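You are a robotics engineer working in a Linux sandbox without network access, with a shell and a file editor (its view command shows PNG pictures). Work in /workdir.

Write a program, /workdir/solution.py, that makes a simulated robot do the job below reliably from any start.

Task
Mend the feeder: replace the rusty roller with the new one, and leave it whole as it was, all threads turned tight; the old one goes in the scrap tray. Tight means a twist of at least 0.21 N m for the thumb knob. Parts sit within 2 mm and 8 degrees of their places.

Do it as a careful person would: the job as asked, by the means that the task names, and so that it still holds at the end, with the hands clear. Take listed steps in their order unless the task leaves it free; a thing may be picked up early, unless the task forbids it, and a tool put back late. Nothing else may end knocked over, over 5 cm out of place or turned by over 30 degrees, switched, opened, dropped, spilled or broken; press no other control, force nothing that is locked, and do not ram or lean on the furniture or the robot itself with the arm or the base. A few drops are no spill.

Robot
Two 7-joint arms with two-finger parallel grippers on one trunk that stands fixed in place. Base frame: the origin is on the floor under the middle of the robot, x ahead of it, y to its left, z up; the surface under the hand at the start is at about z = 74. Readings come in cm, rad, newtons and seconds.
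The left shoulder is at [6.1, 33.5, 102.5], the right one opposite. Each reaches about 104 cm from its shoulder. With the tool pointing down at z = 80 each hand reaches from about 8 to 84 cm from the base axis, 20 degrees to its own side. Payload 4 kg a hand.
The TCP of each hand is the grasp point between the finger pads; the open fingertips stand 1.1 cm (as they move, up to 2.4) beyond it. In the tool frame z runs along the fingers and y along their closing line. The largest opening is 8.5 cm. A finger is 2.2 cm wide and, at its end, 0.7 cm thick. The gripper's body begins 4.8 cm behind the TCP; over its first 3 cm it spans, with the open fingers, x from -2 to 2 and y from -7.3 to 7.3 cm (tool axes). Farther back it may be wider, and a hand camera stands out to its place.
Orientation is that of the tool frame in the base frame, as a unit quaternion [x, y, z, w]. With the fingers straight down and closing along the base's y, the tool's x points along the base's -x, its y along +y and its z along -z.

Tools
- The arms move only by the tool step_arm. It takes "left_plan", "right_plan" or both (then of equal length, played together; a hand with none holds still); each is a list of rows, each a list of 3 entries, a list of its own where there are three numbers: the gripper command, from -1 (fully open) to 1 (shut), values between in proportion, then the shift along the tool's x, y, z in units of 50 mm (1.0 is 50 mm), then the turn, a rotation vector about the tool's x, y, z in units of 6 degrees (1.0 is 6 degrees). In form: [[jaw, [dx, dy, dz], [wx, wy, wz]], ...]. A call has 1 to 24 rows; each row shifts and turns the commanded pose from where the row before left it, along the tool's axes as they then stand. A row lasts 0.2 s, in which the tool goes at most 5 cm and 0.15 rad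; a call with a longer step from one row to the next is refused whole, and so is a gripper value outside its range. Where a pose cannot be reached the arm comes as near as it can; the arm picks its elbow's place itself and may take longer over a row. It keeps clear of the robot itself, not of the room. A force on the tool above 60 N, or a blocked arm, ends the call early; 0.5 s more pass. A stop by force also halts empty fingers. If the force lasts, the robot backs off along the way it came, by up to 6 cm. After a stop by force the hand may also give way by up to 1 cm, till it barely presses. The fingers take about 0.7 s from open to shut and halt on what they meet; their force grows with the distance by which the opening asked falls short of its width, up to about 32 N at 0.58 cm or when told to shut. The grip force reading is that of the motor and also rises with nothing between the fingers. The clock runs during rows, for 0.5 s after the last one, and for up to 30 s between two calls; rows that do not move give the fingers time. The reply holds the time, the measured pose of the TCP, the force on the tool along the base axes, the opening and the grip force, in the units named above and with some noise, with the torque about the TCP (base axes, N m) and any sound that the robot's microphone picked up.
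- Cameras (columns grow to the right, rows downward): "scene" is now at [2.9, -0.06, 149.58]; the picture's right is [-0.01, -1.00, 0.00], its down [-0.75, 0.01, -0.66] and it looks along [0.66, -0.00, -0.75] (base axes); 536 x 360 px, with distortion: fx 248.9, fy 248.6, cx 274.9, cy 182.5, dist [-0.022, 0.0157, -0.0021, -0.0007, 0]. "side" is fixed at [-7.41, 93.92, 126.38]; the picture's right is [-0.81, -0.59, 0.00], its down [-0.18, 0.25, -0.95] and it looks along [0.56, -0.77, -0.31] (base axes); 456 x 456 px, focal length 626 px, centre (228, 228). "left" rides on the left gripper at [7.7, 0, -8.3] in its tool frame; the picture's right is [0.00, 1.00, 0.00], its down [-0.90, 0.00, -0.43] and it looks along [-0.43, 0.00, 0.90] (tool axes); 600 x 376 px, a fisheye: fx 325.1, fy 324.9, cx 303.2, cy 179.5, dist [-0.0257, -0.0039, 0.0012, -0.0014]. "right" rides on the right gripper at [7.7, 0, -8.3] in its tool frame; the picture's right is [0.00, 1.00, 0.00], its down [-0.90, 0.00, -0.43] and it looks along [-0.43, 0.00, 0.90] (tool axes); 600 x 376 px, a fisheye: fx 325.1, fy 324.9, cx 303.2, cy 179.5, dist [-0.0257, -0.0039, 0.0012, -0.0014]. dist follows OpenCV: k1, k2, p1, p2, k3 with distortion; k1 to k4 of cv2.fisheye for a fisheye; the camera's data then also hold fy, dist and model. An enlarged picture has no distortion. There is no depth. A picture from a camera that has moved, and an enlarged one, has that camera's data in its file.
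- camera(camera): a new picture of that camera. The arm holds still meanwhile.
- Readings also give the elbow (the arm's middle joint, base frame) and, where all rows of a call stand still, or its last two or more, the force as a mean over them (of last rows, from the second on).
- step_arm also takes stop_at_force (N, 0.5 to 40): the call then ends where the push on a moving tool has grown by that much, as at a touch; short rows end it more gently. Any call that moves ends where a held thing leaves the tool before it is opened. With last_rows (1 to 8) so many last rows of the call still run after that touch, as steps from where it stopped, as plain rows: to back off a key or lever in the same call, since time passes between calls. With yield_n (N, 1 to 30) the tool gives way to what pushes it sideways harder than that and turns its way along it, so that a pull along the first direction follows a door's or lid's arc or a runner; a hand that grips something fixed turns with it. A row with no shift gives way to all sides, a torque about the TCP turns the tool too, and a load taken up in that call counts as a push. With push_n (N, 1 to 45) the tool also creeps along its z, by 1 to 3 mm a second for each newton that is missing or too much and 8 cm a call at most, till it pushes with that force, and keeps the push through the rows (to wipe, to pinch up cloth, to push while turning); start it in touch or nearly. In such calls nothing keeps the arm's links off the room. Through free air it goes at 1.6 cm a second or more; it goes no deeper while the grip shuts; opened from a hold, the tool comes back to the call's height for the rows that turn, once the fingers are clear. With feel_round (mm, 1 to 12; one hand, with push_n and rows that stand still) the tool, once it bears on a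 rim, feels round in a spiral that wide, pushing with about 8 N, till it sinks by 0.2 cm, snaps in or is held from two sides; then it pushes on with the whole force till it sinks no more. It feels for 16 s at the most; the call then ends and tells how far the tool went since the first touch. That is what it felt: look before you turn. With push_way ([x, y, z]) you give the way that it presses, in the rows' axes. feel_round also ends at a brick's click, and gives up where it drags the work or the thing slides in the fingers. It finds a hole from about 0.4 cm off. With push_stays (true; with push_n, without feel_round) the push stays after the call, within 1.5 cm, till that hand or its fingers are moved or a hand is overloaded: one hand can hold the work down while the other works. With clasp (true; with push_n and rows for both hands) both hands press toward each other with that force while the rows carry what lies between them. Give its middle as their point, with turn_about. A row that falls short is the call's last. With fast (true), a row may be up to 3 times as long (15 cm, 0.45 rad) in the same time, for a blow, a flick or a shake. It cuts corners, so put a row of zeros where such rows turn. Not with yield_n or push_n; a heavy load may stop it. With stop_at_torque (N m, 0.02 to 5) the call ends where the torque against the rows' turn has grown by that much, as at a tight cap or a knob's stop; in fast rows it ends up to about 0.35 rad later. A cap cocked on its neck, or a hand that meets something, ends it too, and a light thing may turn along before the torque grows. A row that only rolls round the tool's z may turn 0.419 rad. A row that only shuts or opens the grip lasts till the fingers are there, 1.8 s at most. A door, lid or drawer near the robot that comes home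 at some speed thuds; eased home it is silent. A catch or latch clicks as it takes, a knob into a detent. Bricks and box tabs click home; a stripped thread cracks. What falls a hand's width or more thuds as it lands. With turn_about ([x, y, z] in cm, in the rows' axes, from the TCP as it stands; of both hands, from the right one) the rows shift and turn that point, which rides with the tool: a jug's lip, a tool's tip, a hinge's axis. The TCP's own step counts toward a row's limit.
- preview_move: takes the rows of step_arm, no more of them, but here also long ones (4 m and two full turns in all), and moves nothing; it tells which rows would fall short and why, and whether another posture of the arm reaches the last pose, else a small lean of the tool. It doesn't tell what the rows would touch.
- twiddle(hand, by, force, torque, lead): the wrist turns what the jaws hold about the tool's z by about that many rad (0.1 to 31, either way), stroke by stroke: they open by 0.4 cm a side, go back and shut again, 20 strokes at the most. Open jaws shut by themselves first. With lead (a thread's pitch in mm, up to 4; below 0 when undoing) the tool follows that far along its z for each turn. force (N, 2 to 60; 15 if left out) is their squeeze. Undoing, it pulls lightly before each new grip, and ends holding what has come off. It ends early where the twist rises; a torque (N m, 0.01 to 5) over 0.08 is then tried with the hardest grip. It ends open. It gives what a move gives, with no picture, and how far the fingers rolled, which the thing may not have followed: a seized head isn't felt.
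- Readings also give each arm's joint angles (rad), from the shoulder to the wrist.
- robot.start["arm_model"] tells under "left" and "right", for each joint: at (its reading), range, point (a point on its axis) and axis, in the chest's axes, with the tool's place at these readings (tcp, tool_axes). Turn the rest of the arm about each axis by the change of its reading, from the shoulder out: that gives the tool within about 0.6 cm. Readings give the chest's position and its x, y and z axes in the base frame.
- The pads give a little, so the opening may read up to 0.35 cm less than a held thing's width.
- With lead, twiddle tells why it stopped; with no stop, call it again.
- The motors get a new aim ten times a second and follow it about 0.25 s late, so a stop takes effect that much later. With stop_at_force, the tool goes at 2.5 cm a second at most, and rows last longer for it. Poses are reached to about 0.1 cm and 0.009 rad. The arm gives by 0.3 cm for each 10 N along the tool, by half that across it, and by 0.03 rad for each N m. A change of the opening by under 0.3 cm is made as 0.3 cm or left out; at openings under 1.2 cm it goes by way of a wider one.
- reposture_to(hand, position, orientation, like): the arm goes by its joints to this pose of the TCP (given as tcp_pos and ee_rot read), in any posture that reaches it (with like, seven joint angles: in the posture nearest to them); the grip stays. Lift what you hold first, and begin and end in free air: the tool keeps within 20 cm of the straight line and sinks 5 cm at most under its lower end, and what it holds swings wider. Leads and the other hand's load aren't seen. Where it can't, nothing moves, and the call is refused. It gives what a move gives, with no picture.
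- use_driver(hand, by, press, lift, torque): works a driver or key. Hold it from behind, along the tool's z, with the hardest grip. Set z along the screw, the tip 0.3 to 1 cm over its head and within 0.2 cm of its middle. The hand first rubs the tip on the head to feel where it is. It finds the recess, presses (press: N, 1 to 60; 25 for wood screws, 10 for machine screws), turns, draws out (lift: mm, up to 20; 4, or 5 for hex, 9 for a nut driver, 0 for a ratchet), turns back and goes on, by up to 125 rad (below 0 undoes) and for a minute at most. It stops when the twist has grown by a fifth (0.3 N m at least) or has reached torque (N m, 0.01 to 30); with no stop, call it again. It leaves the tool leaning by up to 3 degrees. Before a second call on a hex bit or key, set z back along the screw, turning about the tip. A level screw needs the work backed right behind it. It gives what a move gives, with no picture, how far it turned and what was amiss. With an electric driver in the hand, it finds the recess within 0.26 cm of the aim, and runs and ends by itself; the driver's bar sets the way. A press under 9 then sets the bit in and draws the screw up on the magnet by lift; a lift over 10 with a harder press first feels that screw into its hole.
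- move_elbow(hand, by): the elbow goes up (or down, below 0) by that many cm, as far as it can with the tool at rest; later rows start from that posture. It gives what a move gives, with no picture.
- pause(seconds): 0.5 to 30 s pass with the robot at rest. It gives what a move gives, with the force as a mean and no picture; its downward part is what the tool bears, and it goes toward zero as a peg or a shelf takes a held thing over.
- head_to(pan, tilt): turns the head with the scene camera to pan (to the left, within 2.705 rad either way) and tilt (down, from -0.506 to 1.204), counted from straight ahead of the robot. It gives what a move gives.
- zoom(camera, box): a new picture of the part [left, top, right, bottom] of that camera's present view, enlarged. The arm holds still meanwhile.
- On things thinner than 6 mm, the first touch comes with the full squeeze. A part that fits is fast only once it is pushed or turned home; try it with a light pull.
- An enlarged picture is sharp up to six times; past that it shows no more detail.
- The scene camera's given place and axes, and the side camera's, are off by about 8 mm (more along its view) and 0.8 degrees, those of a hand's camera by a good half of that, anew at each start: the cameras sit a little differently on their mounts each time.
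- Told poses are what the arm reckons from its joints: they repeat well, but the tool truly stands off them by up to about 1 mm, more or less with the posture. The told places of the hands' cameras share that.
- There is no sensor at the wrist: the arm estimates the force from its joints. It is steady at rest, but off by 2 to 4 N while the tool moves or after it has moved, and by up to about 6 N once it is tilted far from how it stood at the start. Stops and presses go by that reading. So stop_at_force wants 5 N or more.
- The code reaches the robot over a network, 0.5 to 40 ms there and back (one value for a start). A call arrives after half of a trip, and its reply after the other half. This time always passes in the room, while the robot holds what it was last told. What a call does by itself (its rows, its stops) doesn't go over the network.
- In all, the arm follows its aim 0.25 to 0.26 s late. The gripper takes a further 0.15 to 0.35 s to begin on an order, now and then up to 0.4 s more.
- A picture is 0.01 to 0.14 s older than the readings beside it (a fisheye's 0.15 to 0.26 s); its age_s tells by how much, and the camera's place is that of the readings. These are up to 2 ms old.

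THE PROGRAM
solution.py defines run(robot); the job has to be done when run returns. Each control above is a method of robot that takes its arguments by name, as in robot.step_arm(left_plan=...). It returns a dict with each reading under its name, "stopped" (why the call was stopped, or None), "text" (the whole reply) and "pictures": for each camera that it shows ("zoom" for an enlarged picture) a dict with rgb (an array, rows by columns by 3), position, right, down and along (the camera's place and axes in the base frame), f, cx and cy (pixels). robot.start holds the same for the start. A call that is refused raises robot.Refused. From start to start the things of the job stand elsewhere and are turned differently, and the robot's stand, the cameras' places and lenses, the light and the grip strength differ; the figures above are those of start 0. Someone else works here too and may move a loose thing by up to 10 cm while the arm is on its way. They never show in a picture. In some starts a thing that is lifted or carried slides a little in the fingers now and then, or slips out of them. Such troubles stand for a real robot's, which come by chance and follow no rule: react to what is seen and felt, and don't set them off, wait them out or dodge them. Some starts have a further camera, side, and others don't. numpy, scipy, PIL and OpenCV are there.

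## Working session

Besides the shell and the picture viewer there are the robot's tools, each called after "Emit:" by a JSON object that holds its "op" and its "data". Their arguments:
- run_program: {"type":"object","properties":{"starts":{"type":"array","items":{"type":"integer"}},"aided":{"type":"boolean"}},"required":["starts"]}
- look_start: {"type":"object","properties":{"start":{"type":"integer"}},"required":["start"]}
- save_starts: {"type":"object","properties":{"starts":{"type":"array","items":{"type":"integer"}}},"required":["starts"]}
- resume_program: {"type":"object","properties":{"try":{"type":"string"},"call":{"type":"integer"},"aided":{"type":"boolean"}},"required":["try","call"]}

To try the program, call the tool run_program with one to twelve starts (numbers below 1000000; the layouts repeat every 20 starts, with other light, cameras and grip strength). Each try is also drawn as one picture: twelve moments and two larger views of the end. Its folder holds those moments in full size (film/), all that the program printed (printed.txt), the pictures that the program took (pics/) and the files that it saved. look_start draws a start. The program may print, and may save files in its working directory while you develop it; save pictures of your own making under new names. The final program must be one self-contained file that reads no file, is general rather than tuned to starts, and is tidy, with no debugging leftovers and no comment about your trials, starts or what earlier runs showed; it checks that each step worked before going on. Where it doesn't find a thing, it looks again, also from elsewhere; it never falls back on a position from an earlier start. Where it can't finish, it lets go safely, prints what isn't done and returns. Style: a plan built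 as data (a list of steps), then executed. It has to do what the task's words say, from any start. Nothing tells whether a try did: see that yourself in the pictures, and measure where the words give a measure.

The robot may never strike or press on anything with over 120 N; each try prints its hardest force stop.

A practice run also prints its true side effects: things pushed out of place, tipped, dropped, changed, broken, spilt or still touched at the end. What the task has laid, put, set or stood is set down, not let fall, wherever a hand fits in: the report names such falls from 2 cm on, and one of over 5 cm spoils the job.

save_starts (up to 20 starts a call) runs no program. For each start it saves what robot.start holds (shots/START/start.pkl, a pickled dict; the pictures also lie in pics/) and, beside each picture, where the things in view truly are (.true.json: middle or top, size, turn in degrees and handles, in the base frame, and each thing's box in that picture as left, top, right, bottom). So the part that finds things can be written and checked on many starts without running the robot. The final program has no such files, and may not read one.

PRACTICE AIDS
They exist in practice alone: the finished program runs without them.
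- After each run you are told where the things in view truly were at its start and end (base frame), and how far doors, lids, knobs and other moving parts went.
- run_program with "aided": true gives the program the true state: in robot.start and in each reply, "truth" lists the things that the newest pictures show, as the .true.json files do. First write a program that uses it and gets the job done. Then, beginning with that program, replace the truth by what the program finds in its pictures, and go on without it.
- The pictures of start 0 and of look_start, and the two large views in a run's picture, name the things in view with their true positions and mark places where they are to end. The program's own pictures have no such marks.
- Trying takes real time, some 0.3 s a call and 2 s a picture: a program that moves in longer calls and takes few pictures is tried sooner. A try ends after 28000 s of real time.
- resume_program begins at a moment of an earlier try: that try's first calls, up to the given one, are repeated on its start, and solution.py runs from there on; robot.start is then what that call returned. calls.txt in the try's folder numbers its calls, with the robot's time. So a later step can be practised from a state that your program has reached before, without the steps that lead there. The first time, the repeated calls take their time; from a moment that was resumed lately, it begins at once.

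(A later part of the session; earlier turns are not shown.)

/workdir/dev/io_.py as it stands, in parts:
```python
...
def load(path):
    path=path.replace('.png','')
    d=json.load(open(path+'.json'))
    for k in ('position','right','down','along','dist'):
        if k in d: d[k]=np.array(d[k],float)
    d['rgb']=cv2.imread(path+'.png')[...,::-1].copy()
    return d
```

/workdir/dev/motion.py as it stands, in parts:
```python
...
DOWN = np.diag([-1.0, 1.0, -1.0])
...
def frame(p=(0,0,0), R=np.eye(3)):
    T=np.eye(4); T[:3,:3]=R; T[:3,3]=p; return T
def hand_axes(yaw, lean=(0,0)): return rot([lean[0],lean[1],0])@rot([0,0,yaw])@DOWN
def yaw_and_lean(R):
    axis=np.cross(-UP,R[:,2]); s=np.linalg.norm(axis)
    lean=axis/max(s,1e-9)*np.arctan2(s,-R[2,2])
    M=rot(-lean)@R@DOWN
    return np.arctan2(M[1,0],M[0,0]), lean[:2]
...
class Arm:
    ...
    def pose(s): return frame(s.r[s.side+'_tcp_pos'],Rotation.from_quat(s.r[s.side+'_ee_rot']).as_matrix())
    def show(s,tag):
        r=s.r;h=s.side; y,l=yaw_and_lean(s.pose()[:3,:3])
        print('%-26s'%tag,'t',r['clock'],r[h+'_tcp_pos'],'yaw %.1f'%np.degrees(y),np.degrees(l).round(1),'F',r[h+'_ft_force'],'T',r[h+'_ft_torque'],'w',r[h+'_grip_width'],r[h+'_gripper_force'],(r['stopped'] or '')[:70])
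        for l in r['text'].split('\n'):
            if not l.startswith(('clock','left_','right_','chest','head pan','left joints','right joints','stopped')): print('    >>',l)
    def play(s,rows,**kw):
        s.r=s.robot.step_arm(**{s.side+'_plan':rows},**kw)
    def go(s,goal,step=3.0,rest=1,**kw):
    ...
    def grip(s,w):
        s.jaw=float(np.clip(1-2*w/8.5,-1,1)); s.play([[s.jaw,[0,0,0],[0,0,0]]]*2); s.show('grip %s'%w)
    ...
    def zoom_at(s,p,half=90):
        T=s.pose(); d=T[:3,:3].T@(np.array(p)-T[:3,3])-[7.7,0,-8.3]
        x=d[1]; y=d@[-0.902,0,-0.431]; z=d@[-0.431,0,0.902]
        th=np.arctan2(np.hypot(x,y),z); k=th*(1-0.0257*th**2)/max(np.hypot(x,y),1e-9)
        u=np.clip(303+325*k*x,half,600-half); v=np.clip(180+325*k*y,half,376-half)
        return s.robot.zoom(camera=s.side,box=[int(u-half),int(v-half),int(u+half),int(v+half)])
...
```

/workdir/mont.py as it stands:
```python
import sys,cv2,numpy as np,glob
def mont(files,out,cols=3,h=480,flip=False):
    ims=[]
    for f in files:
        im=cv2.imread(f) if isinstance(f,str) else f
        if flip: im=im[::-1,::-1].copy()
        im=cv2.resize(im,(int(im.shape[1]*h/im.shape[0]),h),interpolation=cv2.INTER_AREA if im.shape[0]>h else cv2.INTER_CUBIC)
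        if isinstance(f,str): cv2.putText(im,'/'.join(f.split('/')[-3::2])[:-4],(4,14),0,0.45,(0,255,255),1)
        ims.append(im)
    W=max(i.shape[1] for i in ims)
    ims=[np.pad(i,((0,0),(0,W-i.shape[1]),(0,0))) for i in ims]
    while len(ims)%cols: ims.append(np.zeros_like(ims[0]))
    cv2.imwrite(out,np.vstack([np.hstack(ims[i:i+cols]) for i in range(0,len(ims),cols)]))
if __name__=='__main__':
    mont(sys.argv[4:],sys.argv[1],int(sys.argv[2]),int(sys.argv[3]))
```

View /workdir/v/a.png

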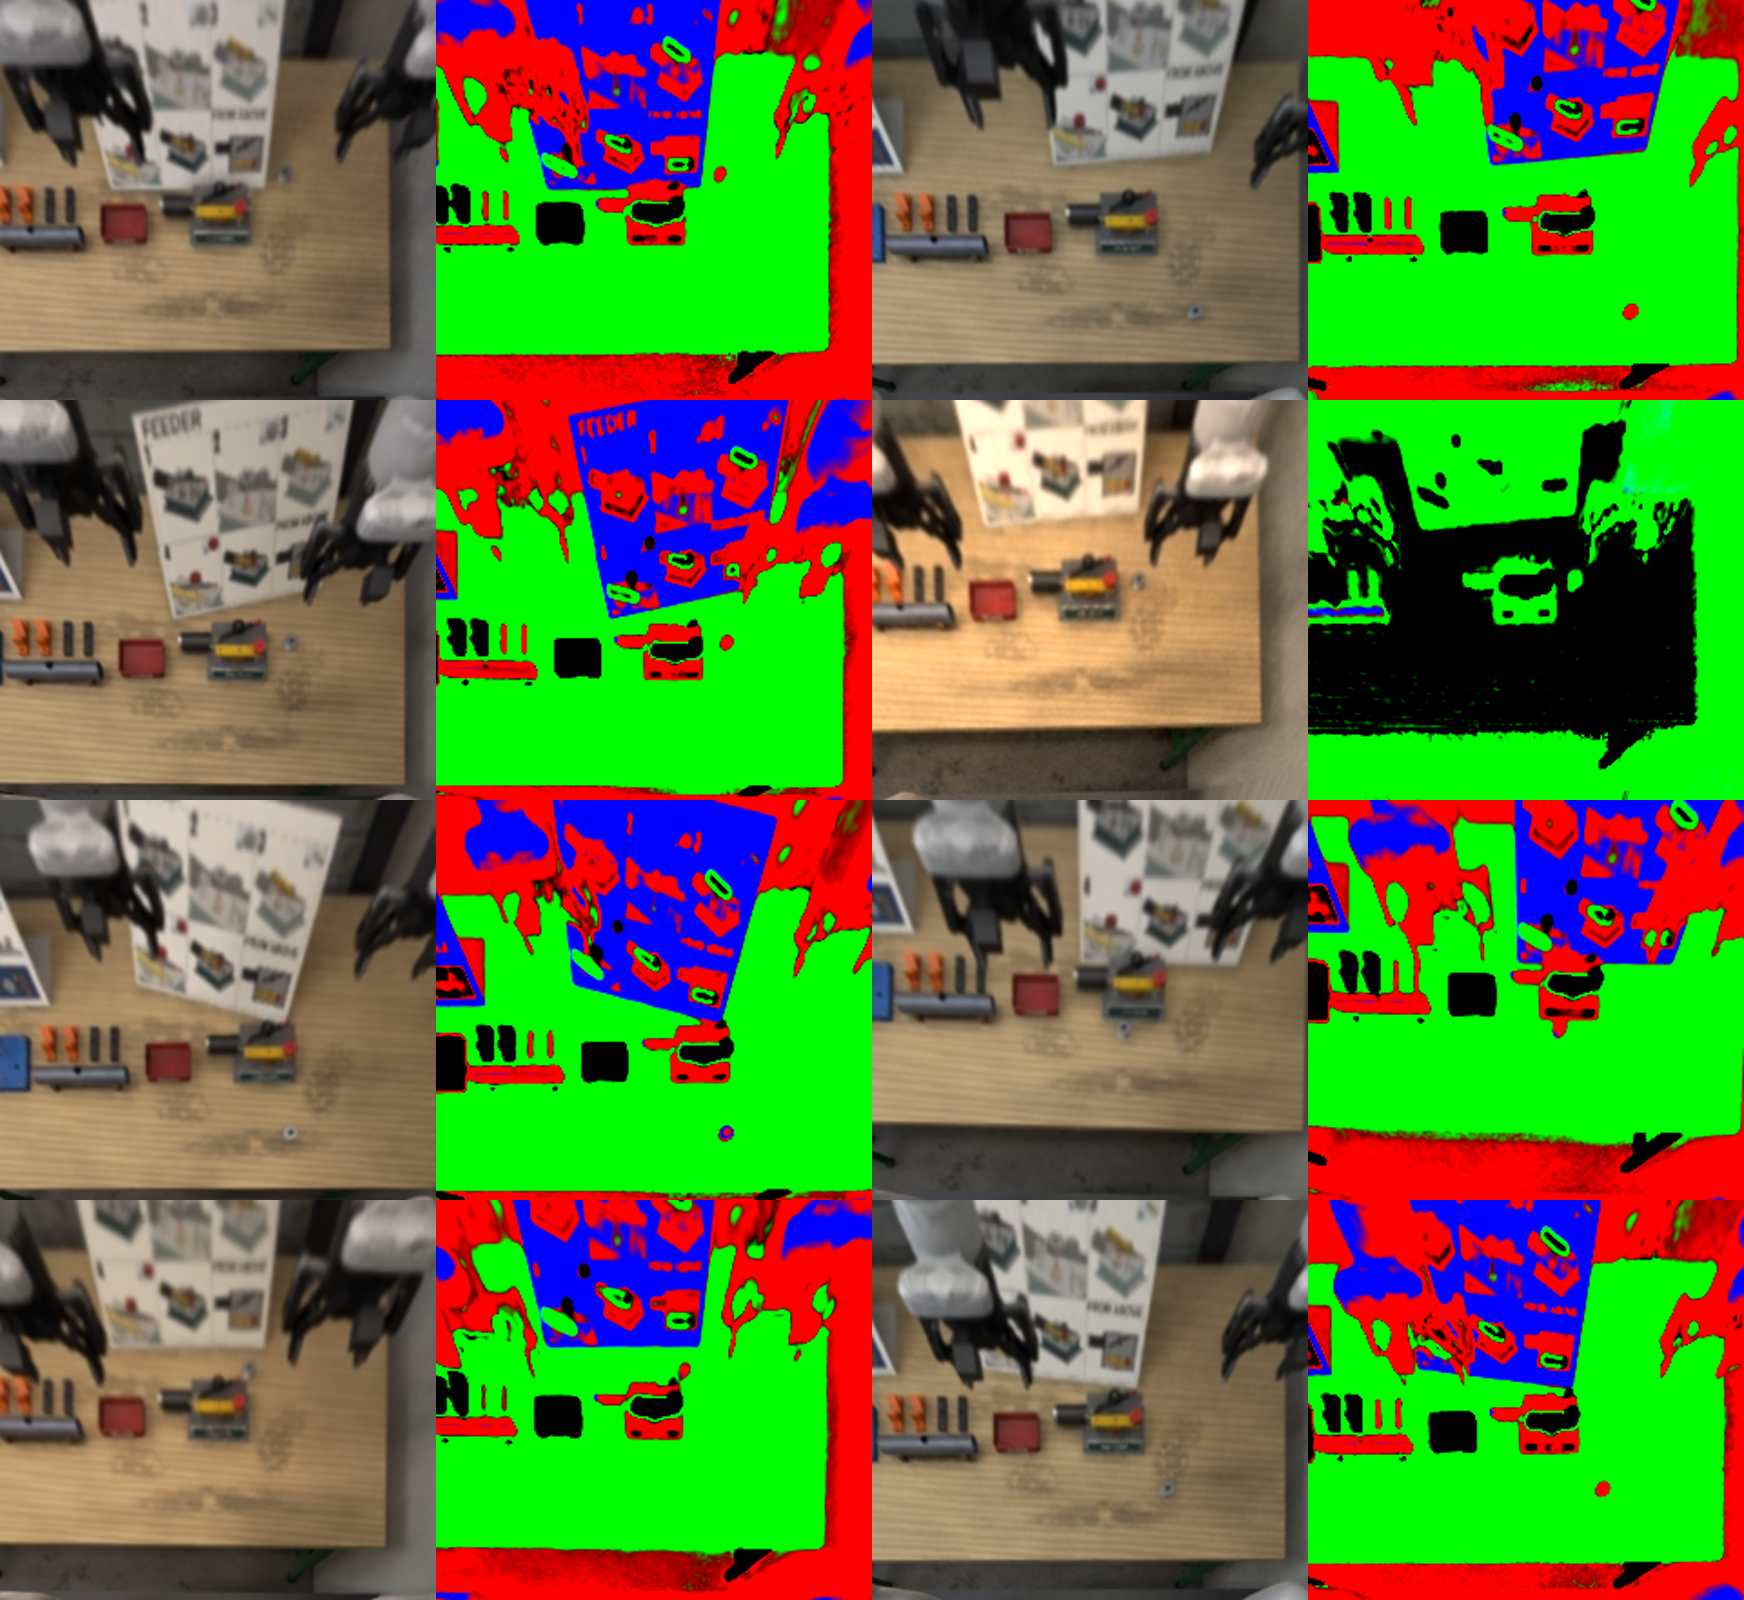

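```bash
cd /workdir && cat > dev/t6.py <<'E'
import sys,pickle; sys.path.insert(0,'/workdir')
from vision import *; from io_ import load; from mont import mont
st=pickle.load(open(f'shots/0/start.pkl','rb'))
print(st['arm_model']['right']); print({k:(v if k!='rgb' else v.shape) for k,v in st['pictures']['right'].items()})
print(load('runs/003_start0/pics/002_zoom')['rgb'].shape, {k:v for k,v in load('runs/003_start0/pics/002_zoom').items() if k!='rgb'})
E
python3 dev/t6.py; cat runs/003_start0/calls.txt | head -8
cat dev/motion.py > solution.py; cat >> solution.py <<'E'
def run(robot):
    a=Arm(robot,'right'); l=Arm(robot,'left')
    l.go(frame([45,12,100],hand_axes(np.radians(0))),rest=2)
    R=np.column_stack([[0,0,1],[1,0,0],[0,1,0]]).astype(float)
    a.go(frame([45,-14,95],hand_axes(np.radians(90-180),(np.radians(50),0))),rest=3)
    for yaw,w in ((90,5.0),(90,3.0),(0,3.0)):
        l.go(frame([45,12,92],hand_axes(np.radians(yaw))),rest=2); l.grip(w); l.r=robot.pause(seconds=0.6); l.show('p')
        a.zoom_at([45,12,99],150)
    c=np.array([61.3,-5.8,84.3])
    l.go(frame([30,42,108],DOWN)); a.go(frame([50,-14,100],DOWN)); a.grip(4.2); a.go(frame(c+[0,0,5],DOWN)); a.go(frame(c,DOWN),rest=2); a.grip(0)
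    a.r=robot.pause(seconds=0.6); a.show('gripped')
    for i in range(14):
        a.play([[1,[0,0,0],[0,0,-0.04 if i<8 else -0.3]]]+[[1,[0,0,0],[0,0,0]]]*3); a.show('undo'); 
    a.zoom_at(c,100)
    for tq in (0.25,0.3,0.4):
        a.r=robot.twiddle(hand='right',by=3,lead=1.0,force=20,torque=tq); a.show('tw %s'%tq); a.r=robot.pause(seconds=0.6); a.zoom_at(c,100)
        print([t for t in robot.camera(camera='right').get('truth',[]) if 'knob' in t['name']])
    a.aim=a.pose(); a.grip(0)
    for i in range(12):
        a.play([[1,[0,0,0],[0,0,0.04]]]+[[1,[0,0,0],[0,0,0]]]*3); a.show('do up')
        if abs(a.r['right_ft_torque'][2])>0.5: break
    a.grip(4.2); a.go(frame(c+[0,0,8],DOWN))
E
```

```text
{'at': [-0.48834, 0.54332, -1.19468, 1.38125, 0.50475, 1.54497, 2.47715], 'range': [[-3.05433, 3.05433], [-2.19911, 2.19911], [-3.05433, 3.05433], [0.03491, 2.53073], [-3.05433, 3.05433], [-2.04204, 2.04204], [-3.05433, 3.05433]], 'point': [[6.0, -33.0, -12.84], [5.75, -33.47, 0.0], [15.05, -39.14, 18.01], [24.32, -43.8, 36.32], [40.39, -30.51, 36.11], [48.72, -23.97, 35.84], [48.75, -23.99, 19.09]], 'axis': [[0.0, 0.0, 1.0], [0.4692, 0.8831, 0.0], [-0.4565, 0.2426, -0.856], [-0.5308, 0.6979, 0.4808], [-0.7872, -0.6161, 0.0252], [-0.6164, 0.7874, -0.0029], [-0.0024, 0.0019, 1.0]], 'slides': [False, False, False, False, False, False, False], 'tcp': [48.78, -24.02, 4.89], 'tool_axes': [[-1.0, 0.0002, -0.0024], [0.0003, 1.0, -0.0019], [0.0024, -0.0019, -1.0]]}
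{'position': array([ 41.06, -24.06, 115.66]), 'right': array([ 8.0e-04,  1.0e+00, -1.7e-03]), 'down': array([ 0.9018, -0.    ,  0.4323]), 'along': array([ 0.4323, -0.0018, -0.9018]), 'f': 325.1, 'cx': 303.2, 'cy': 179.5, 'fy': 324.9, 'dist': array([-0.0257, -0.0039,  0.0012, -0.0014]), 'model': 'fisheye', 'age_s': 0.162, 'rgb': (376, 600, 3)}
(357, 536, 3) {'position': array([ 2.9000e+00, -6.0000e-02,  1.4958e+02]), 'right': array([-0.0072, -1.    ,  0.    ]), 'down': array([-0.7514,  0.0054, -0.6598]), 'along': array([ 0.6598, -0.0048, -0.7515]), 'f': 2218.9, 'cx': 712.9, 'cy': 691.8, 'age_s': 0.023}
1 3.9 s step_arm
2 3.9 s zoom
3 3.9 s zoom
4 4.0 s zoom
5 4.0 s zoom
6 4.0 s zoom
7 6.3 s step_arm
8 6.3 s camera
```

Emit:
{"op": "run_program", "data": {"starts": [0], "aided": true}}

```text
start 0: the program ran to its end; ended at 116 s after 63 calls; force stops 0; side effects: none; picture: runs/010_start0/film.png
truly, at the start (base frame, cm): new roller middle [77.4, -18.7, 74.7], turned 84.0 degrees; keeper bar middle [61.3, -1.0, 81.3], turned -90.0 degrees; thumb knob middle [61.3, -5.8, 82.5], turned -90.0 degrees; rusty roller middle [61.3, -1.0, 80.1], turned -90.0 degrees; scrap tray top [63.1, 25.0, 74.4], turned -90.0 degrees; scrap tray middle [63.1, 25.0, 75.4], turned -90.0 degrees
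truly, at the end (base frame, cm): new roller middle [77.4, -18.7, 74.7], turned 84.0 degrees; keeper bar middle [61.3, -1.0, 81.3], turned -90.0 degrees; thumb knob middle [61.3, -5.8, 82.5], turned -100.0 degrees; rusty roller middle [61.3, -1.0, 80.1], turned -90.0 degrees; scrap tray top [63.1, 25.0, 74.4], turned -90.0 degrees; leaflet middle [83.3, 7.9, 87.3], turned -90.0 degrees; scrap tray middle [63.1, 25.0, 75.4], turned -90.0 degrees; drilled pipe middle [58.6, 47.5, 77.4], turned -90.0 degrees
 [61.34, -5.78, 84.12] yaw -24.4 [-0.1  0. ] F [0.1, 0.7, -0.1] T [0.04, 0.12, 0.16] w 2.88 31.9 
    >> hardest press of base, trunk or arm so far: 71 N
    >> stops so far: 1
do up                      t 102.4 [61.34, -5.78, 84.12] yaw -24.5 [-0.1  0. ] F [0.7, 0.7, -0.2] T [0.31, 0.2, 0.16] w 2.88 31.6 
    >> hardest press of base, trunk or arm so far: 71 N
    >> stops so far: 1
do up                      t 103.7 [61.34, -5.78, 84.13] yaw -24.8 [-0.1  0. ] F [0.9, 0.8, 0.3] T [-0.43, 0.51, 0.01] w 2.88 32.2 
    >> hardest press of base, trunk or arm so far: 71 N
    >> stops so far: 1
do up                      t 105.0 [61.34, -5.77, 84.12] yaw -25.1 [-0.2  0. ] F [0.0, 1.7, -1.1] T [0.1, 0.0, 0.17] w 2.88 32.1 
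    >> hardest press of base, trunk or arm so far: 71 N
    >> stops so far: 1
do up                      t 106.3 [61.34, -5.78, 84.13] yaw -25.2 [-0.1 -0.1] F [1.0, 2.8, -1.2] T [-0.32, 0.39, 0.11] w 2.88 31.9 
    >> hardest press of base, trunk or arm so far: 71 N
    >> stops so far: 1
do up                      t 107.7 [61.34, -5.78, 84.13] yaw -25.5 [-0.1 -0.1] F [-1.2, 0.7, -0.2] T [0.18, 0.03, 0.22] w 2.88 32.4 
    >> hardest press of base, trunk or arm so far: 71 N
    >> stops so far: 1
do up                      t 109.0 [61.34, -5.77, 84.12] yaw -25.8 [-0.2 -0.1] F [-0.5, 0.5, -0.2] T [0.14, 0.25, 0.43] w 2.88 31.5 
    >> hardest press of base, trunk or arm so far: 71 N
    >> stops so far: 1
do up                      t 110.3 [61.34, -5.77, 84.12] yaw -25.9 [-0.2 -0.1] F [-0.2, 1.1, -0.4] T [-0.27, 0.46, -0.01] w 2.88 31.5 
    >> hardest press of base, trunk or arm so far: 71 N
    >> stops so far: 1
do up                      t 111.6 [61.34, -5.78, 84.13] yaw -26.2 [-0.2  0.1] F [0.8, 1.8, -1.5] T [-0.41, 0.51, 0.16] w 2.88 32.0 
    >> hardest press of base, trunk or arm so far: 71 N
    >> stops so far: 1
do up                      t 112.9 [61.34, -5.77, 84.13] yaw -26.3 [-0.1 -0.1] F [0.3, 0.7, 0.0] T [-0.37, 0.56, 0.14] w 2.88 32.0 
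    >> hardest press of base, trunk or arm so far: 71 N
    >> stops so far: 1
grip 4.2                   t 114.2 [61.34, -5.78, 84.13] yaw -26.9 [-0.1 -0.1] F [0.0, 1.5, -1.3] T [-0.13, 0.33, 0.06] w 4.2 0.1 
    >> hardest press of base, trunk or arm so far: 71 N
    >> stops so far: 1
go [61.3 -5.8 92.3]        t 115.5 [61.25, -5.78, 92.34] yaw -2.7 [ 0.1 -0.1] F [0.4, -1.2, -1.6] T [0.07, 0.19, -0.04] w 4.2 0.0 
    >> hardest press of base, trunk or arm so far: 71 N
    >> stops so far: 1
```

```bash
cd /workdir && grep -v '>> \(hardest\|stops so\)' runs/010_start0/printed.txt | cut -c1-230 | head -70; grep -n -m2 -B3 hardest runs/010_start0/printed.txt | cut -c1-200; python3 mont.py v/a.png 3 500 $(ls runs/010_start0/pics/*zoom.png | head -3) runs/010_start0/film/*0[123]*.png 2>&1 | tail -1; ls runs/010_start0/film
```

```text
go [ 45.  12. 100.]        t 1.9 [45.02, 12.01, 100.05] yaw 0.0 [-0.1  0.1] F [0.6, 0.4, 1.7] T [0.0, 0.21, -0.03] w 8.52 0.1 
go [ 45. -14.  95.]        t 5.8 [46.06, -16.53, 99.92] yaw -56.5 [30.9 -0.1] F [-0.7, 0.6, -1.0] T [0.11, 0.22, 0.11] w 8.52 0.1 stopped in row 13 (right hand): the arm was blocked (upper arm on some
    >> the right upper arm leant on something, up to 72 N
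go [45. 12. 92.]           t 9.2 [44.97, 11.98, 92.04] yaw 90.0 [-0.2  0.1] F [1.7, -1.4, 1.4] T [0.09, 0.31, -0.02] w 8.52 0.0 
grip 5.0                   t 10.5 [44.97, 11.98, 92.04] yaw 90.0 [-0.2  0.1] F [1.6, -1.4, 1.4] T [0.1, 0.3, -0.03] w 5.04 0.0 
p                          t 11.6 [44.97, 11.98, 92.04] yaw 90.0 [-0.2  0.1] F [1.6, -1.4, 1.3] T [0.1, 0.3, -0.03] w 5.04 0.0 
go [45. 12. 92.]           t 12.7 [44.97, 11.98, 92.04] yaw 90.0 [-0.2  0.1] F [1.5, -1.3, 1.3] T [0.09, 0.29, -0.03] w 5.04 0.0 
grip 3.0                   t 14.0 [44.97, 11.98, 92.04] yaw 90.0 [-0.2  0.1] F [1.6, -1.3, 1.4] T [0.09, 0.3, -0.03] w 3.05 0.1 
p                          t 15.2 [44.97, 11.98, 92.04] yaw 90.0 [-0.2  0.1] F [1.7, -1.4, 1.3] T [0.1, 0.31, -0.02] w 3.05 0.2 
go [45. 12. 92.]           t 18.5 [44.99, 11.95, 91.99] yaw -0.1 [-0.  -0.1] F [0.2, -1.4, 1.9] T [0.23, 0.02, 0.01] w 3.05 0.1 
grip 3.0                   t 19.4 [44.99, 11.95, 92.01] yaw -0.1 [-0.  -0.2] F [0.3, -1.4, 1.7] T [0.23, 0.03, 0.0] w 3.05 0.1 
p                          t 20.5 [44.99, 11.95, 92.0] yaw -0.1 [-0.  -0.1] F [0.2, -1.3, 1.7] T [0.21, 0.03, 0.0] w 3.05 0.0 
go [ 30.  42. 108.]        t 25.2 [30.07, 42.06, 108.0] yaw -0.1 [-0.1  0. ] F [-0.8, -0.2, 1.7] T [-0.18, -0.13, 0.12] w 3.05 0.1 
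go [ 50. -14. 100.]        t 28.1 [49.99, -13.93, 100.02] yaw -0.1 [ 0.2 -0. ] F [-0.2, 0.1, 0.4] T [-0.07, 0.17, 0.04] w 8.52 0.0 
grip 4.2                   t 29.6 [49.99, -13.98, 100.03] yaw -0.1 [ 0.2 -0. ] F [0.9, 0.2, -0.2] T [-0.14, 0.34, 0.06] w 4.2 0.1 
go [61.3 -5.8 89.3]        t 31.5 [61.29, -5.76, 89.24] yaw -0.1 [ 0.2 -0. ] F [-1.6, -2.3, 0.0] T [0.31, 0.03, 0.08] w 4.2 0.1 
go [61.3 -5.8 84.3]        t 32.8 [61.29, -5.76, 84.32] yaw -0.1 [ 0.2 -0. ] F [-0.9, 0.4, 0.7] T [-0.01, 0.02, 0.18] w 4.2 0.1 
grip 0                     t 34.6 [61.3, -5.79, 84.35] yaw -0.1 [ 0.1 -0. ] F [-1.6, -1.6, 1.3] T [-0.16, 0.09, 0.06] w 3.0 31.9 
gripped                    t 35.8 [61.3, -5.79, 84.34] yaw -0.1 [ 0.1 -0. ] F [-1.7, -2.2, 1.3] T [0.1, -0.05, 0.12] w 3.0 31.5 
undo                       t 37.1 [61.3, -5.79, 84.34] yaw 0.2 [ 0.1 -0.1] F [-0.7, 0.7, -0.1] T [-0.23, -0.02, 0.1] w 3.0 31.6 
undo                       t 38.4 [61.3, -5.79, 84.33] yaw 0.3 [0.1 0. ] F [-0.7, 1.0, -0.3] T [-0.25, 0.0, 0.2] w 3.0 31.7 
undo                       t 39.7 [61.3, -5.79, 84.32] yaw 0.7 [ 0. -0.] F [-1.3, 0.2, -0.1] T [0.22, -0.13, 0.12] w 3.0 31.4 
undo                       t 41.0 [61.3, -5.79, 84.32] yaw 0.8 [ 0. -0.] F [-1.1, 0.6, -0.1] T [-0.21, 0.0, 0.17] w 3.0 32.3 
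undo                       t 42.3 [61.3, -5.79, 84.31] yaw 1.1 [ 0. -0.] F [-1.8, -0.2, 0.1] T [0.19, -0.11, 0.03] w 3.0 31.9 
undo                       t 43.6 [61.3, -5.79, 84.31] yaw 1.3 [ 0.  -0.1] F [-0.8, 1.0, 0.1] T [-0.19, -0.03, 0.17] w 3.0 31.3 
undo                       t 45.0 [61.3, -5.79, 84.3] yaw 1.6 [ 0. -0.] F [-2.2, -0.7, 0.1] T [0.24, -0.15, 0.06] w 3.0 31.4 
undo                       t 46.3 [61.3, -5.79, 84.3] yaw 1.6 [ 0.  -0.1] F [-0.9, 0.9, 0.0] T [0.03, -0.2, 0.22] w 3.0 31.1 
undo                       t 47.6 [61.3, -5.79, 84.29] yaw 3.4 [ 0. -0.] F [-1.5, -0.7, 0.1] T [0.17, -0.11, 0.03] w 3.0 32.2 
undo                       t 48.9 [61.3, -5.79, 84.28] yaw 5.4 [-0.1 -0. ] F [-1.2, -1.2, -0.9] T [0.17, 0.0, 0.04] w 3.0 31.4 
undo                       t 50.2 [61.3, -5.79, 84.28] yaw 7.3 [-0.1 -0. ] F [-1.4, -0.7, -0.4] T [0.17, -0.09, 0.06] w 3.0 31.4 
undo                       t 52.3 [61.3, -5.79, 84.27] yaw 8.9 [-0.2 -0. ] F [0.0, -1.9, -1.6] T [0.2, 0.19, -0.08] w 3.0 32.0 
undo                       t 53.6 [61.29, -5.79, 84.24] yaw 11.1 [-0.2 -0. ] F [-0.1, -2.2, -3.1] T [0.44, 0.06, 0.07] w 3.0 31.7 
undo                       t 54.9 [61.29, -5.79, 84.24] yaw 12.6 [-0.1  0.1] F [0.7, 1.2, -4.7] T [-0.34, 0.03, 0.18] w 3.0 31.3 
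tw 0.25                    t 67.5 [61.29, -5.77, 84.13] yaw -5.4 [-0.1  0. ] F [0.0, -0.4, -0.8] T [0.08, 0.16, 0.25] w 4.44 0.0 the twist at the wrist rose to the torque asked for
    >> fingers rolled: 0.035
    >> strokes: 2
[{'name': 'thumb knob', 'centre': [61.3, -5.8, 82.5], 'size': [3.0, 3.0, 1.6], 'yaw': -97.0, 'tilt': 0, 'foot_top_z': [81.7, 83.3]}]
tw 0.3                     t 80.7 [61.3, -5.77, 84.11] yaw -7.2 [-0.1  0. ] F [-0.8, 0.0, 0.2] T [-0.16, 0.03, -0.03] w 4.44 0.1 the twist at the wrist rose to the torque asked for
    >> fingers rolled: 0.035
    >> strokes: 2
[{'name': 'thumb knob', 'centre': [61.3, -5.8, 82.5], 'size': [3.0, 3.0, 1.6], 'yaw': -94.0, 'tilt': 0, 'foot_top_z': [81.7, 83.3]}]
tw 0.4                     t 94.0 [61.34, -5.78, 84.12] yaw -24.0 [ 0. -0.] F [-0.1, 1.0, -0.1] T [-0.1, 0.28, 0.02] w 4.49 0.0 the twist at the wrist rose to the torque asked for
    >> fingers rolled: 0.017
    >> strokes: 2
[{'name': 'thumb knob', 'centre': [61.3, -5.8, 82.5], 'size': [3.0, 3.0, 1.6], 'yaw': -99.0, 'tilt': 0, 'foot_top_z': [81.7, 83.3]}]
grip 0                     t 97.2 [61.34, -5.78, 84.13] yaw -24.0 [ 0. -0.] F [0.4, 1.2, -0.1] T [0.2, 0.08, 0.15] w 2.88 31.4 
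do up                      t 98.5 [61.34, -5.78, 84.13] yaw -24.1 [ 0. -0.] F [0.2, 0.7, 1.5] T [-0.43, 0.53, -0.12] w 2.88 32.3 
do up                      t 99.8 [61.34, -5.78, 84.12] yaw -24.1 [ 0. -0.] F [0.7, 1.5, -0.4] T [0.03, 0.14, 0.12] w 2.88 31.7 
do up                      t 101.1 [61.34, -5.78, 84.12] yaw -24.4 [-0.1  0. ] F [0.1, 0.7, -0.1] T [0.04, 0.12, 0.16] w 2.88 31.9 
do up                      t 102.4 [61.34, -5.78, 84.12] yaw -24.5 [-0.1  0. ] F [0.7, 0.7, -0.2] T [0.31, 0.2, 0.16] w 2.88 31.6 
do up                      t 103.7 [61.34, -5.78, 84.13] yaw -24.8 [-0.1  0. ] F [0.9, 0.8, 0.3] T [-0.43, 0.51, 0.01] w 2.88 32.2 
do up                      t 105.0 [61.34, -5.77, 84.12] yaw -25.1 [-0.2  0. ] F [0.0, 1.7, -1.1] T [0.1, 0.0, 0.17] w 2.88 32.1 
do up                      t 106.3 [61.34, -5.78, 84.13] yaw -25.2 [-0.1 -0.1] F [1.0, 2.8, -1.2] T [-0.32, 0.39, 0.11] w 2.88 31.9 
do up                      t 107.7 [61.34, -5.78, 84.13] yaw -25.5 [-0.1 -0.1] F [-1.2, 0.7, -0.2] T [0.18, 0.03, 0.22] w 2.88 32.4 
do up                      t 109.0 [61.34, -5.77, 84.12] yaw -25.8 [-0.2 -0.1] F [-0.5, 0.5, -0.2] T [0.14, 0.25, 0.43] w 2.88 31.5 
do up                      t 110.3 [61.34, -5.77, 84.12] yaw -25.9 [-0.2 -0.1] F [-0.2, 1.1, -0.4] T [-0.27, 0.46, -0.01] w 2.88 31.5 
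do up                      t 111.6 [61.34, -5.78, 84.13] yaw -26.2 [-0.2  0.1] F [0.8, 1.8, -1.5] T [-0.41, 0.51, 0.16] w 2.88 32.0 
do up                      t 112.9 [61.34, -5.77, 84.13] yaw -26.3 [-0.1 -0.1] F [0.3, 0.7, 0.0] T [-0.37, 0.56, 0.14] w 2.88 32.0 
grip 4.2                   t 114.2 [61.34, -5.78, 84.13] yaw -26.9 [-0.1 -0.1] F [0.0, 1.5, -1.3] T [-0.13, 0.33, 0.06] w 4.2 0.1 
go [61.3 -5.8 92.3]        t 115.5 [61.25, -5.78, 92.34] yaw -2.7 [ 0.1 -0.1] F [0.4, -1.2, -1.6] T [0.07, 0.19, -0.04] w 4.2 0.0 
1-go [ 45.  12. 100.]        t 1.9 [45.02, 12.01, 100.05] yaw 0.0 [-0.1  0.1] F [0.6, 0.4, 1.7] T [0.0, 0.21, -0.03] w 8.52 0.1 
2-go [ 45. -14.  95.]        t 5.8 [46.06, -16.53, 99.92] yaw -56.5 [30.9 -0.1] F [-0.7, 0.6, -1.0] T [0.11, 0.22, 0.11] w 8.52 0.1 stopped in row 13 (right hand): the arm was blocked (upper arm on so
3-    >> the right upper arm leant on something, up to 72 N
4:    >> hardest press of base, trunk or arm so far: 71 N
5-    >> stops so far: 1
6-go [45. 12. 92.]           t 9.2 [44.97, 11.98, 92.04] yaw 90.0 [-0.2  0.1] F [1.7, -1.4, 1.4] T [0.09, 0.31, -0.02] w 8.52 0.0 
7:    >> hardest press of base, trunk or arm so far: 71 N
00_0s.png
01_6s.png
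02_18s.png
03_25s.png
04_37s.png
05_42s.png
06_54s.png
07_68s.png
08_94s.png
09_100s.png
10_113s.png
11_116s.png
```

View /workdir/v/a.png

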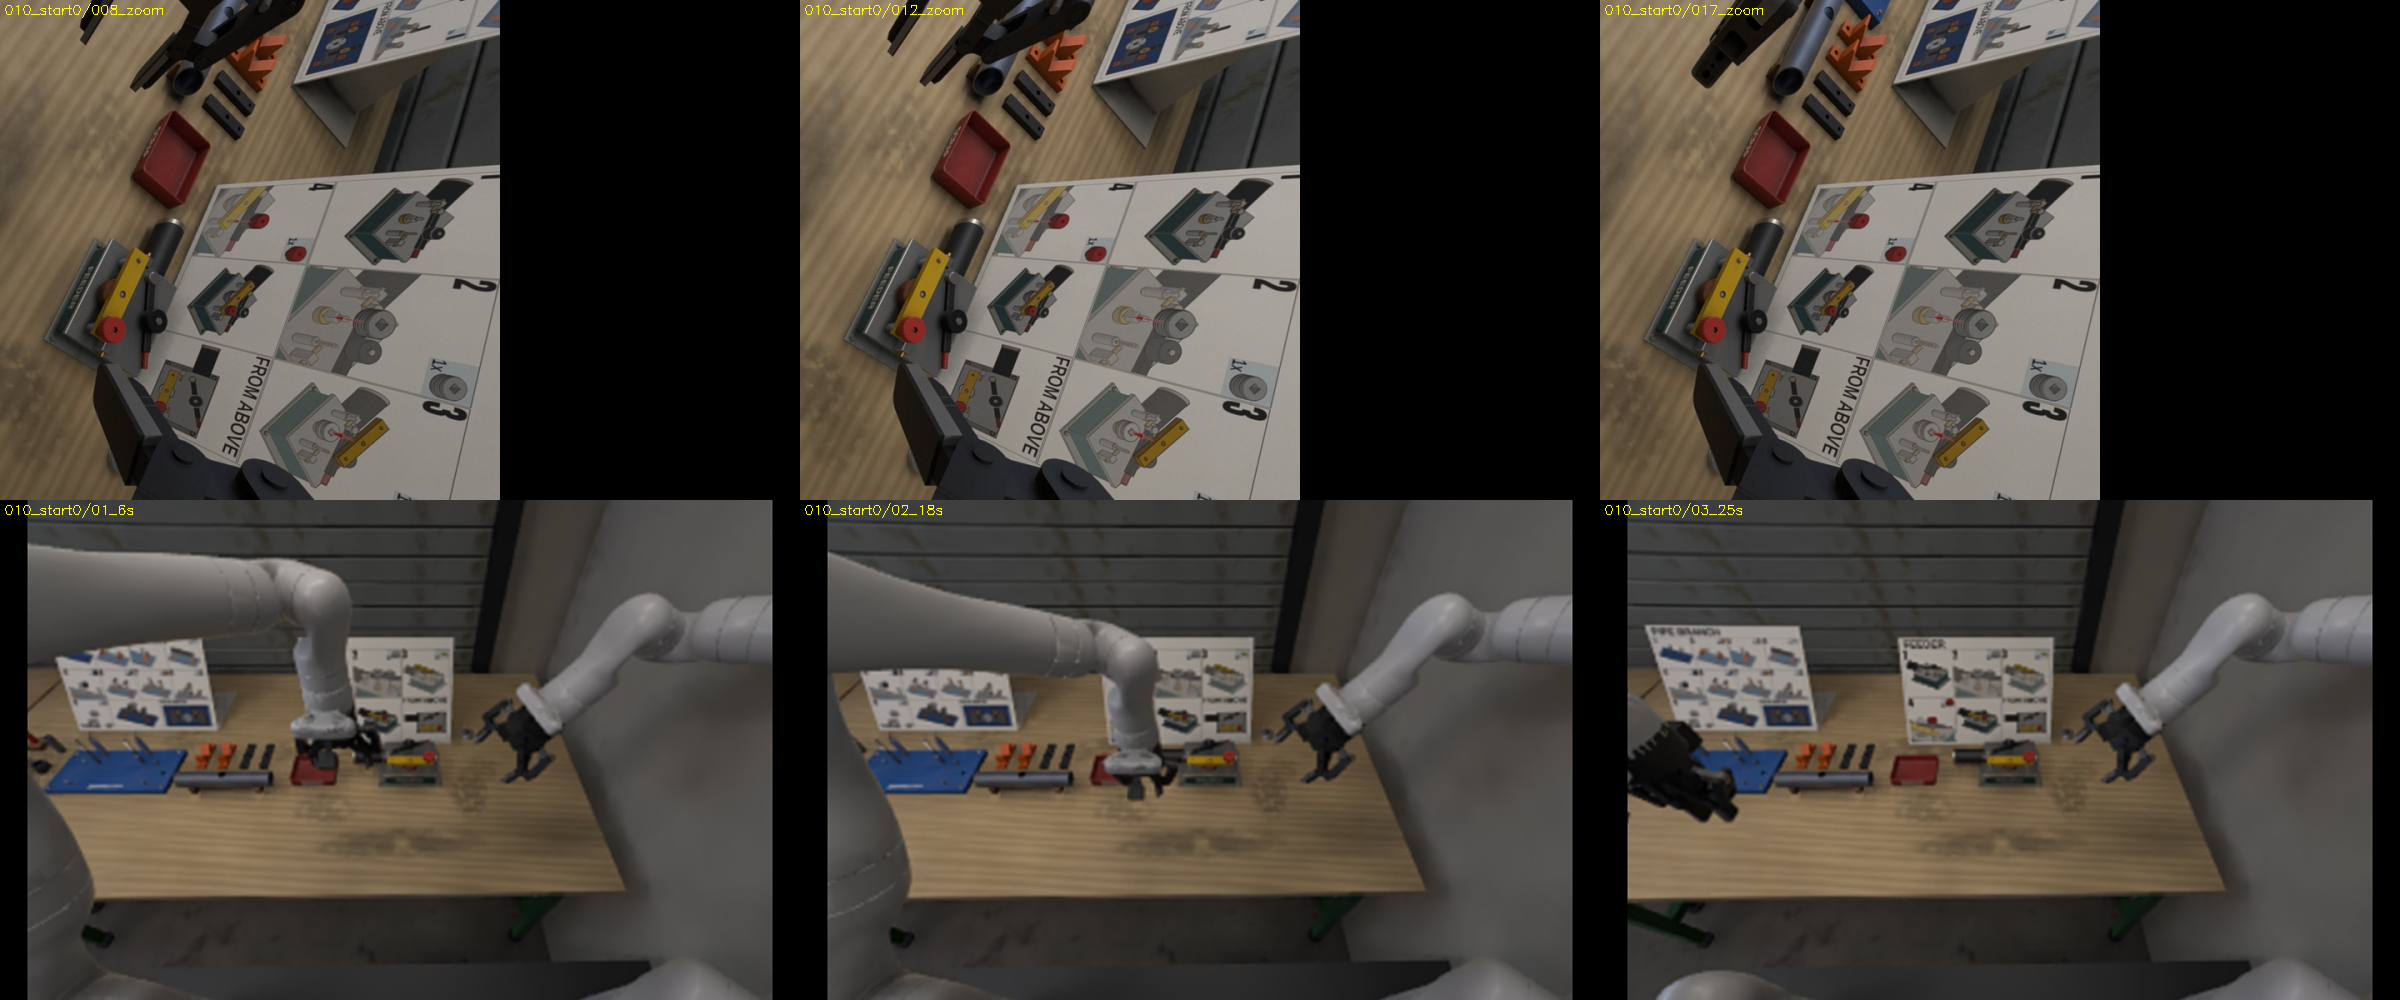

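```bash
cd /workdir && python3 - <<'E'
import pickle
for s in range(20):
    st=pickle.load(open(f'shots/{s}/start.pkl','rb')); print(s,st['right_elbow'],st['left_elbow'],st['head pan, tilt'],end=' | ' if s%2==0 else '\n')
E
cat dev/motion.py | sed "s/'w',r\[h+'_grip_width'\]/'el',r[h+'_elbow'],'w',r[h+'_grip_width']/; s/'clock','left_'/'hardest','stops so','clock','left_'/" > solution.py; cat >> solution.py <<'E'
def run(robot):
    a=Arm(robot,'right'); l=Arm(robot,'left'); a.show('at stop'); print(a.r['right_joint angles'])
    c=np.array([61.3,-5.8,84.3])
    a.go(frame([50,-14,100],DOWN)); l.go(frame([30,42,108],DOWN)); robot.head_to(pan=-1.1,tilt=0.7); robot.camera(camera='scene')
    R=lambda d: hand_axes(np.radians(d))
    a.grip(4.2); a.go(frame(c+[0,0,5],R(-75))); a.go(frame(c,R(-75)),rest=2); a.grip(0)
    def knob(): print('      knob',[t['yaw'] for t in a.zoom_at(c,60).get('truth',[]) if 'knob' in t['name']])
    def roll(d,n):
        for i in range(n):
            a.play([[1,[0,0,d/360*0.1/5/2],[0,0,d/12]]]*2+[[1,[0,0,0],[0,0,0]]]*1)
            t=[a.r['right_ft_torque'][2]]
            for k in range(2): a.r=robot.pause(seconds=0.5); t.append(a.r['right_ft_torque'][2])
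            print('roll',d,'yaw %.1f'%np.degrees(yaw_and_lean(a.pose()[:3,:3])[0]),t,a.r['right_grip_width'],a.r['right_ft_force'],[x for x in a.r['text'].split('\n') if 'heard' in x])
            if i%3==2: knob()
    knob(); roll(-6,12); roll(6,12); roll(5,18)
    a.grip(4.2); knob(); a.aim=a.pose(); a.go(frame(c+[0,0,8],DOWN))
E
```

```text
0 [24.31, -43.77, 138.8] [16.39, 32.0, 143.19] [-0.007, 0.85] | 1 [15.72, -39.39, 142.89] [21.39, 32.21, 141.6] [-0.056, 0.894]
2 [20.69, -53.39, 136.29] [20.69, 28.11, 141.61] [-0.161, 0.932] | 3 [20.39, -23.99, 140.99] [16.9, 24.39, 142.19] [-0.173, 0.918]
4 [16.02, -37.01, 143.19] [16.0, 32.6, 143.39] [-0.044, 0.937] | 5 [16.49, -48.29, 140.3] [18.31, 28.29, 142.41] [-0.124, 0.864]
6 [27.51, -35.49, 138.59] [20.19, 39.9, 141.5] [0.159, 0.826] | 7 [20.9, -52.91, 136.51] [26.01, 32.12, 139.51] [-0.194, 0.915]
8 [24.41, -45.8, 138.1] [22.2, 32.21, 141.29] [-0.077, 0.815] | 9 [23.9, -46.62, 138.1] [26.19, 34.29, 139.41] [-0.009, 1.018]
10 [23.91, -41.09, 139.69] [25.19, 34.2, 139.89] [0.028, 0.965] | 11 [17.49, -38.4, 142.59] [18.71, 32.02, 142.59] [-0.061, 0.958]
12 [17.69, -38.2, 142.6] [15.08, 33.09, 143.6] [-0.019, 0.946] | 13 [22.89, -47.41, 138.3] [17.91, 31.91, 142.79] [-0.061, 0.941]
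14 [19.58, -27.81, 142.0] [28.8, 23.99, 136.69] [-0.14, 0.897] | 15 [16.1, -47.98, 140.5] [18.6, 32.91, 142.59] [0.105, 1.012]
16 [23.7, -42.89, 139.41] [20.11, 31.0, 142.11] [-0.016, 0.848] | 17 [17.99, -35.78, 142.69] [25.31, 45.83, 137.68] [-0.091, 1.014]
18 [17.3, -33.6, 142.99] [11.59, 33.4, 144.21] [0.075, 0.843] | 19 [24.91, -43.19, 138.71] [19.7, 40.99, 141.5] [0.354, 1.012]
```

Emit:
{"op": "resume_program", "data": {"try": "runs/010_start0", "call": 2, "aided": true}}

```text
start 0: the program ran to its end; ended at 163 s after 152 calls; force stops 0; side effects: none; picture: runs/011_start0/film.png
truly, at the start (base frame, cm): new roller middle [77.4, -18.7, 74.7], turned 84.0 degrees; keeper bar middle [61.3, -1.0, 81.3], turned -90.0 degrees; thumb knob middle [61.3, -5.8, 82.5], turned -90.0 degrees; rusty roller middle [61.3, -1.0, 80.1], turned -90.0 degrees; scrap tray top [63.1, 25.0, 74.4], turned -90.0 degrees; scrap tray middle [63.1, 25.0, 75.4], turned -90.0 degrees
truly, at the end (base frame, cm): new roller middle [77.4, -18.7, 74.7], turned 84.0 degrees; keeper bar middle [61.3, -1.0, 81.3], turned -90.0 degrees; thumb knob middle [61.3, -5.8, 82.5], turned -119.0 degrees; rusty roller middle [61.3, -1.0, 80.1], turned -90.0 degrees; scrap tray top [63.1, 25.0, 74.4], turned -90.0 degrees; leaflet middle [83.3, 7.9, 87.3], turned -90.0 degrees; scrap tray middle [63.1, 25.0, 75.4], turned -90.0 degrees; drilled pipe middle [58.6, 47.5, 77.4], turned -90.0 degrees
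ll -6 yaw -2.9 [-0.05, -0.03, -0.04] 2.88 [-0.5, 0.2, -1.3] []
      knob [-18.0]
roll 6 yaw -8.7 [0.03, 0.03, 0.02] 2.88 [-0.6, -0.5, -0.8] []
roll 6 yaw -15.1 [-0.02, -0.03, -0.02] 2.88 [0.2, -0.9, -0.2] []
roll 6 yaw -20.8 [0.09, 0.08, 0.09] 2.88 [0.3, 0.4, -0.9] []
      knob [-36.0]
roll 6 yaw -26.8 [0.04, 0.02, 0.02] 2.88 [-0.1, -1.3, -1.8] []
roll 6 yaw -33.1 [0.02, 0.0, 0.02] 2.88 [-2.2, -0.9, 0.3] []
roll 6 yaw -38.8 [-0.05, -0.03, -0.04] 2.88 [-0.1, 0.4, 0.6] []
      knob [-54.0]
roll 6 yaw -44.9 [0.05, 0.05, 0.07] 2.88 [-0.2, -0.7, -0.1] []
roll 6 yaw -50.8 [-0.14, -0.17, -0.18] 2.88 [-0.7, -1.2, -1.3] []
roll 6 yaw -56.7 [-0.15, -0.16, -0.12] 2.88 [-1.0, -1.7, 1.4] []
      knob [-72.0]
roll 6 yaw -63.0 [-0.09, 0.03, -0.08] 2.88 [0.0, -0.1, -0.4] []
roll 6 yaw -68.9 [0.31, 0.26, 0.3] 2.88 [1.1, -0.6, -0.9] []
roll 6 yaw -74.8 [0.22, 0.1, 0.06] 2.88 [-1.8, -0.5, 0.3] []
      knob [-90.0]
roll 5 yaw -80.0 [0.22, 0.09, 0.05] 2.88 [0.6, 1.5, -1.4] []
roll 5 yaw -84.7 [0.3, 0.2, -0.02] 2.88 [-0.4, 1.0, -0.7] []
roll 5 yaw -89.6 [0.32, 0.3, 0.11] 2.88 [-1.1, 0.9, -0.8] []
      knob [-103.0]
roll 5 yaw -94.6 [0.39, 0.41, 0.1] 2.93 [0.3, -0.4, -1.8] []
roll 5 yaw -99.7 [0.52, 0.19, 0.24] 2.93 [-1.3, -1.3, -0.4] []
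roll 5 yaw -104.4 [0.58, 0.19, 0.11] 2.93 [-0.3, -0.5, -1.3] []
      knob [-115.0]
roll 5 yaw -109.8 [0.1, 0.14, 0.22] 2.95 [-0.4, -0.5, -1.5] []
roll 5 yaw -114.7 [0.35, 0.26, 0.28] 3.0 [-1.2, -1.3, -2.0] []
roll 5 yaw -119.7 [0.42, 0.23, 0.38] 3.0 [-0.8, -1.4, -1.3] []
      knob [-116.0]
roll 5 yaw -125.1 [0.24, -0.04, 0.01] 2.95 [-2.4, 0.4, -0.4] []
roll 5 yaw -129.7 [0.25, 0.13, 0.12] 2.93 [2.9, 1.2, -0.1] []
roll 5 yaw -134.6 [0.48, 0.48, -0.04] 2.93 [0.0, -0.2, -0.6] []
      knob [-117.0]
roll 5 yaw -139.5 [0.29, 0.13, 0.07] 2.95 [-1.0, -0.6, 0.5] []
roll 5 yaw -144.7 [0.18, 0.02, -0.07] 2.95 [0.9, -0.7, -0.8] []
roll 5 yaw -149.8 [0.27, 0.09, -0.18] 3.0 [-0.6, -1.9, -0.4] []
      knob [-119.0]
roll 5 yaw -155.0 [0.09, -0.19, -0.13] 2.95 [1.1, -0.5, -1.1] []
roll 5 yaw -159.9 [0.14, 0.04, -0.29] 2.93 [-0.7, -0.4, 0.4] []
roll 5 yaw -164.7 [0.24, 0.02, 0.21] 2.88 [-1.5, -1.0, -1.3] []
      knob [-119.0]
grip 4.2                   t 157.6 [61.35, -5.77, 84.26] yaw -165.2 [0.2 0.1] F [-0.6, -1.0, 0.8] T [0.28, 0.25, -0.15] el [37.3, -21.29, 128.09] w 4.2 0.3 
      knob [-119.0]
go [61.3 -5.8 92.3]        t 162.5 [61.27, -5.77, 92.24] yaw 0.3 [ 0.  -0.1] F [-0.4, -0.8, -2.1] T [0.13, 0.27, 0.12] el [39.89, -28.6, 127.0] w 4.2 0.2
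```

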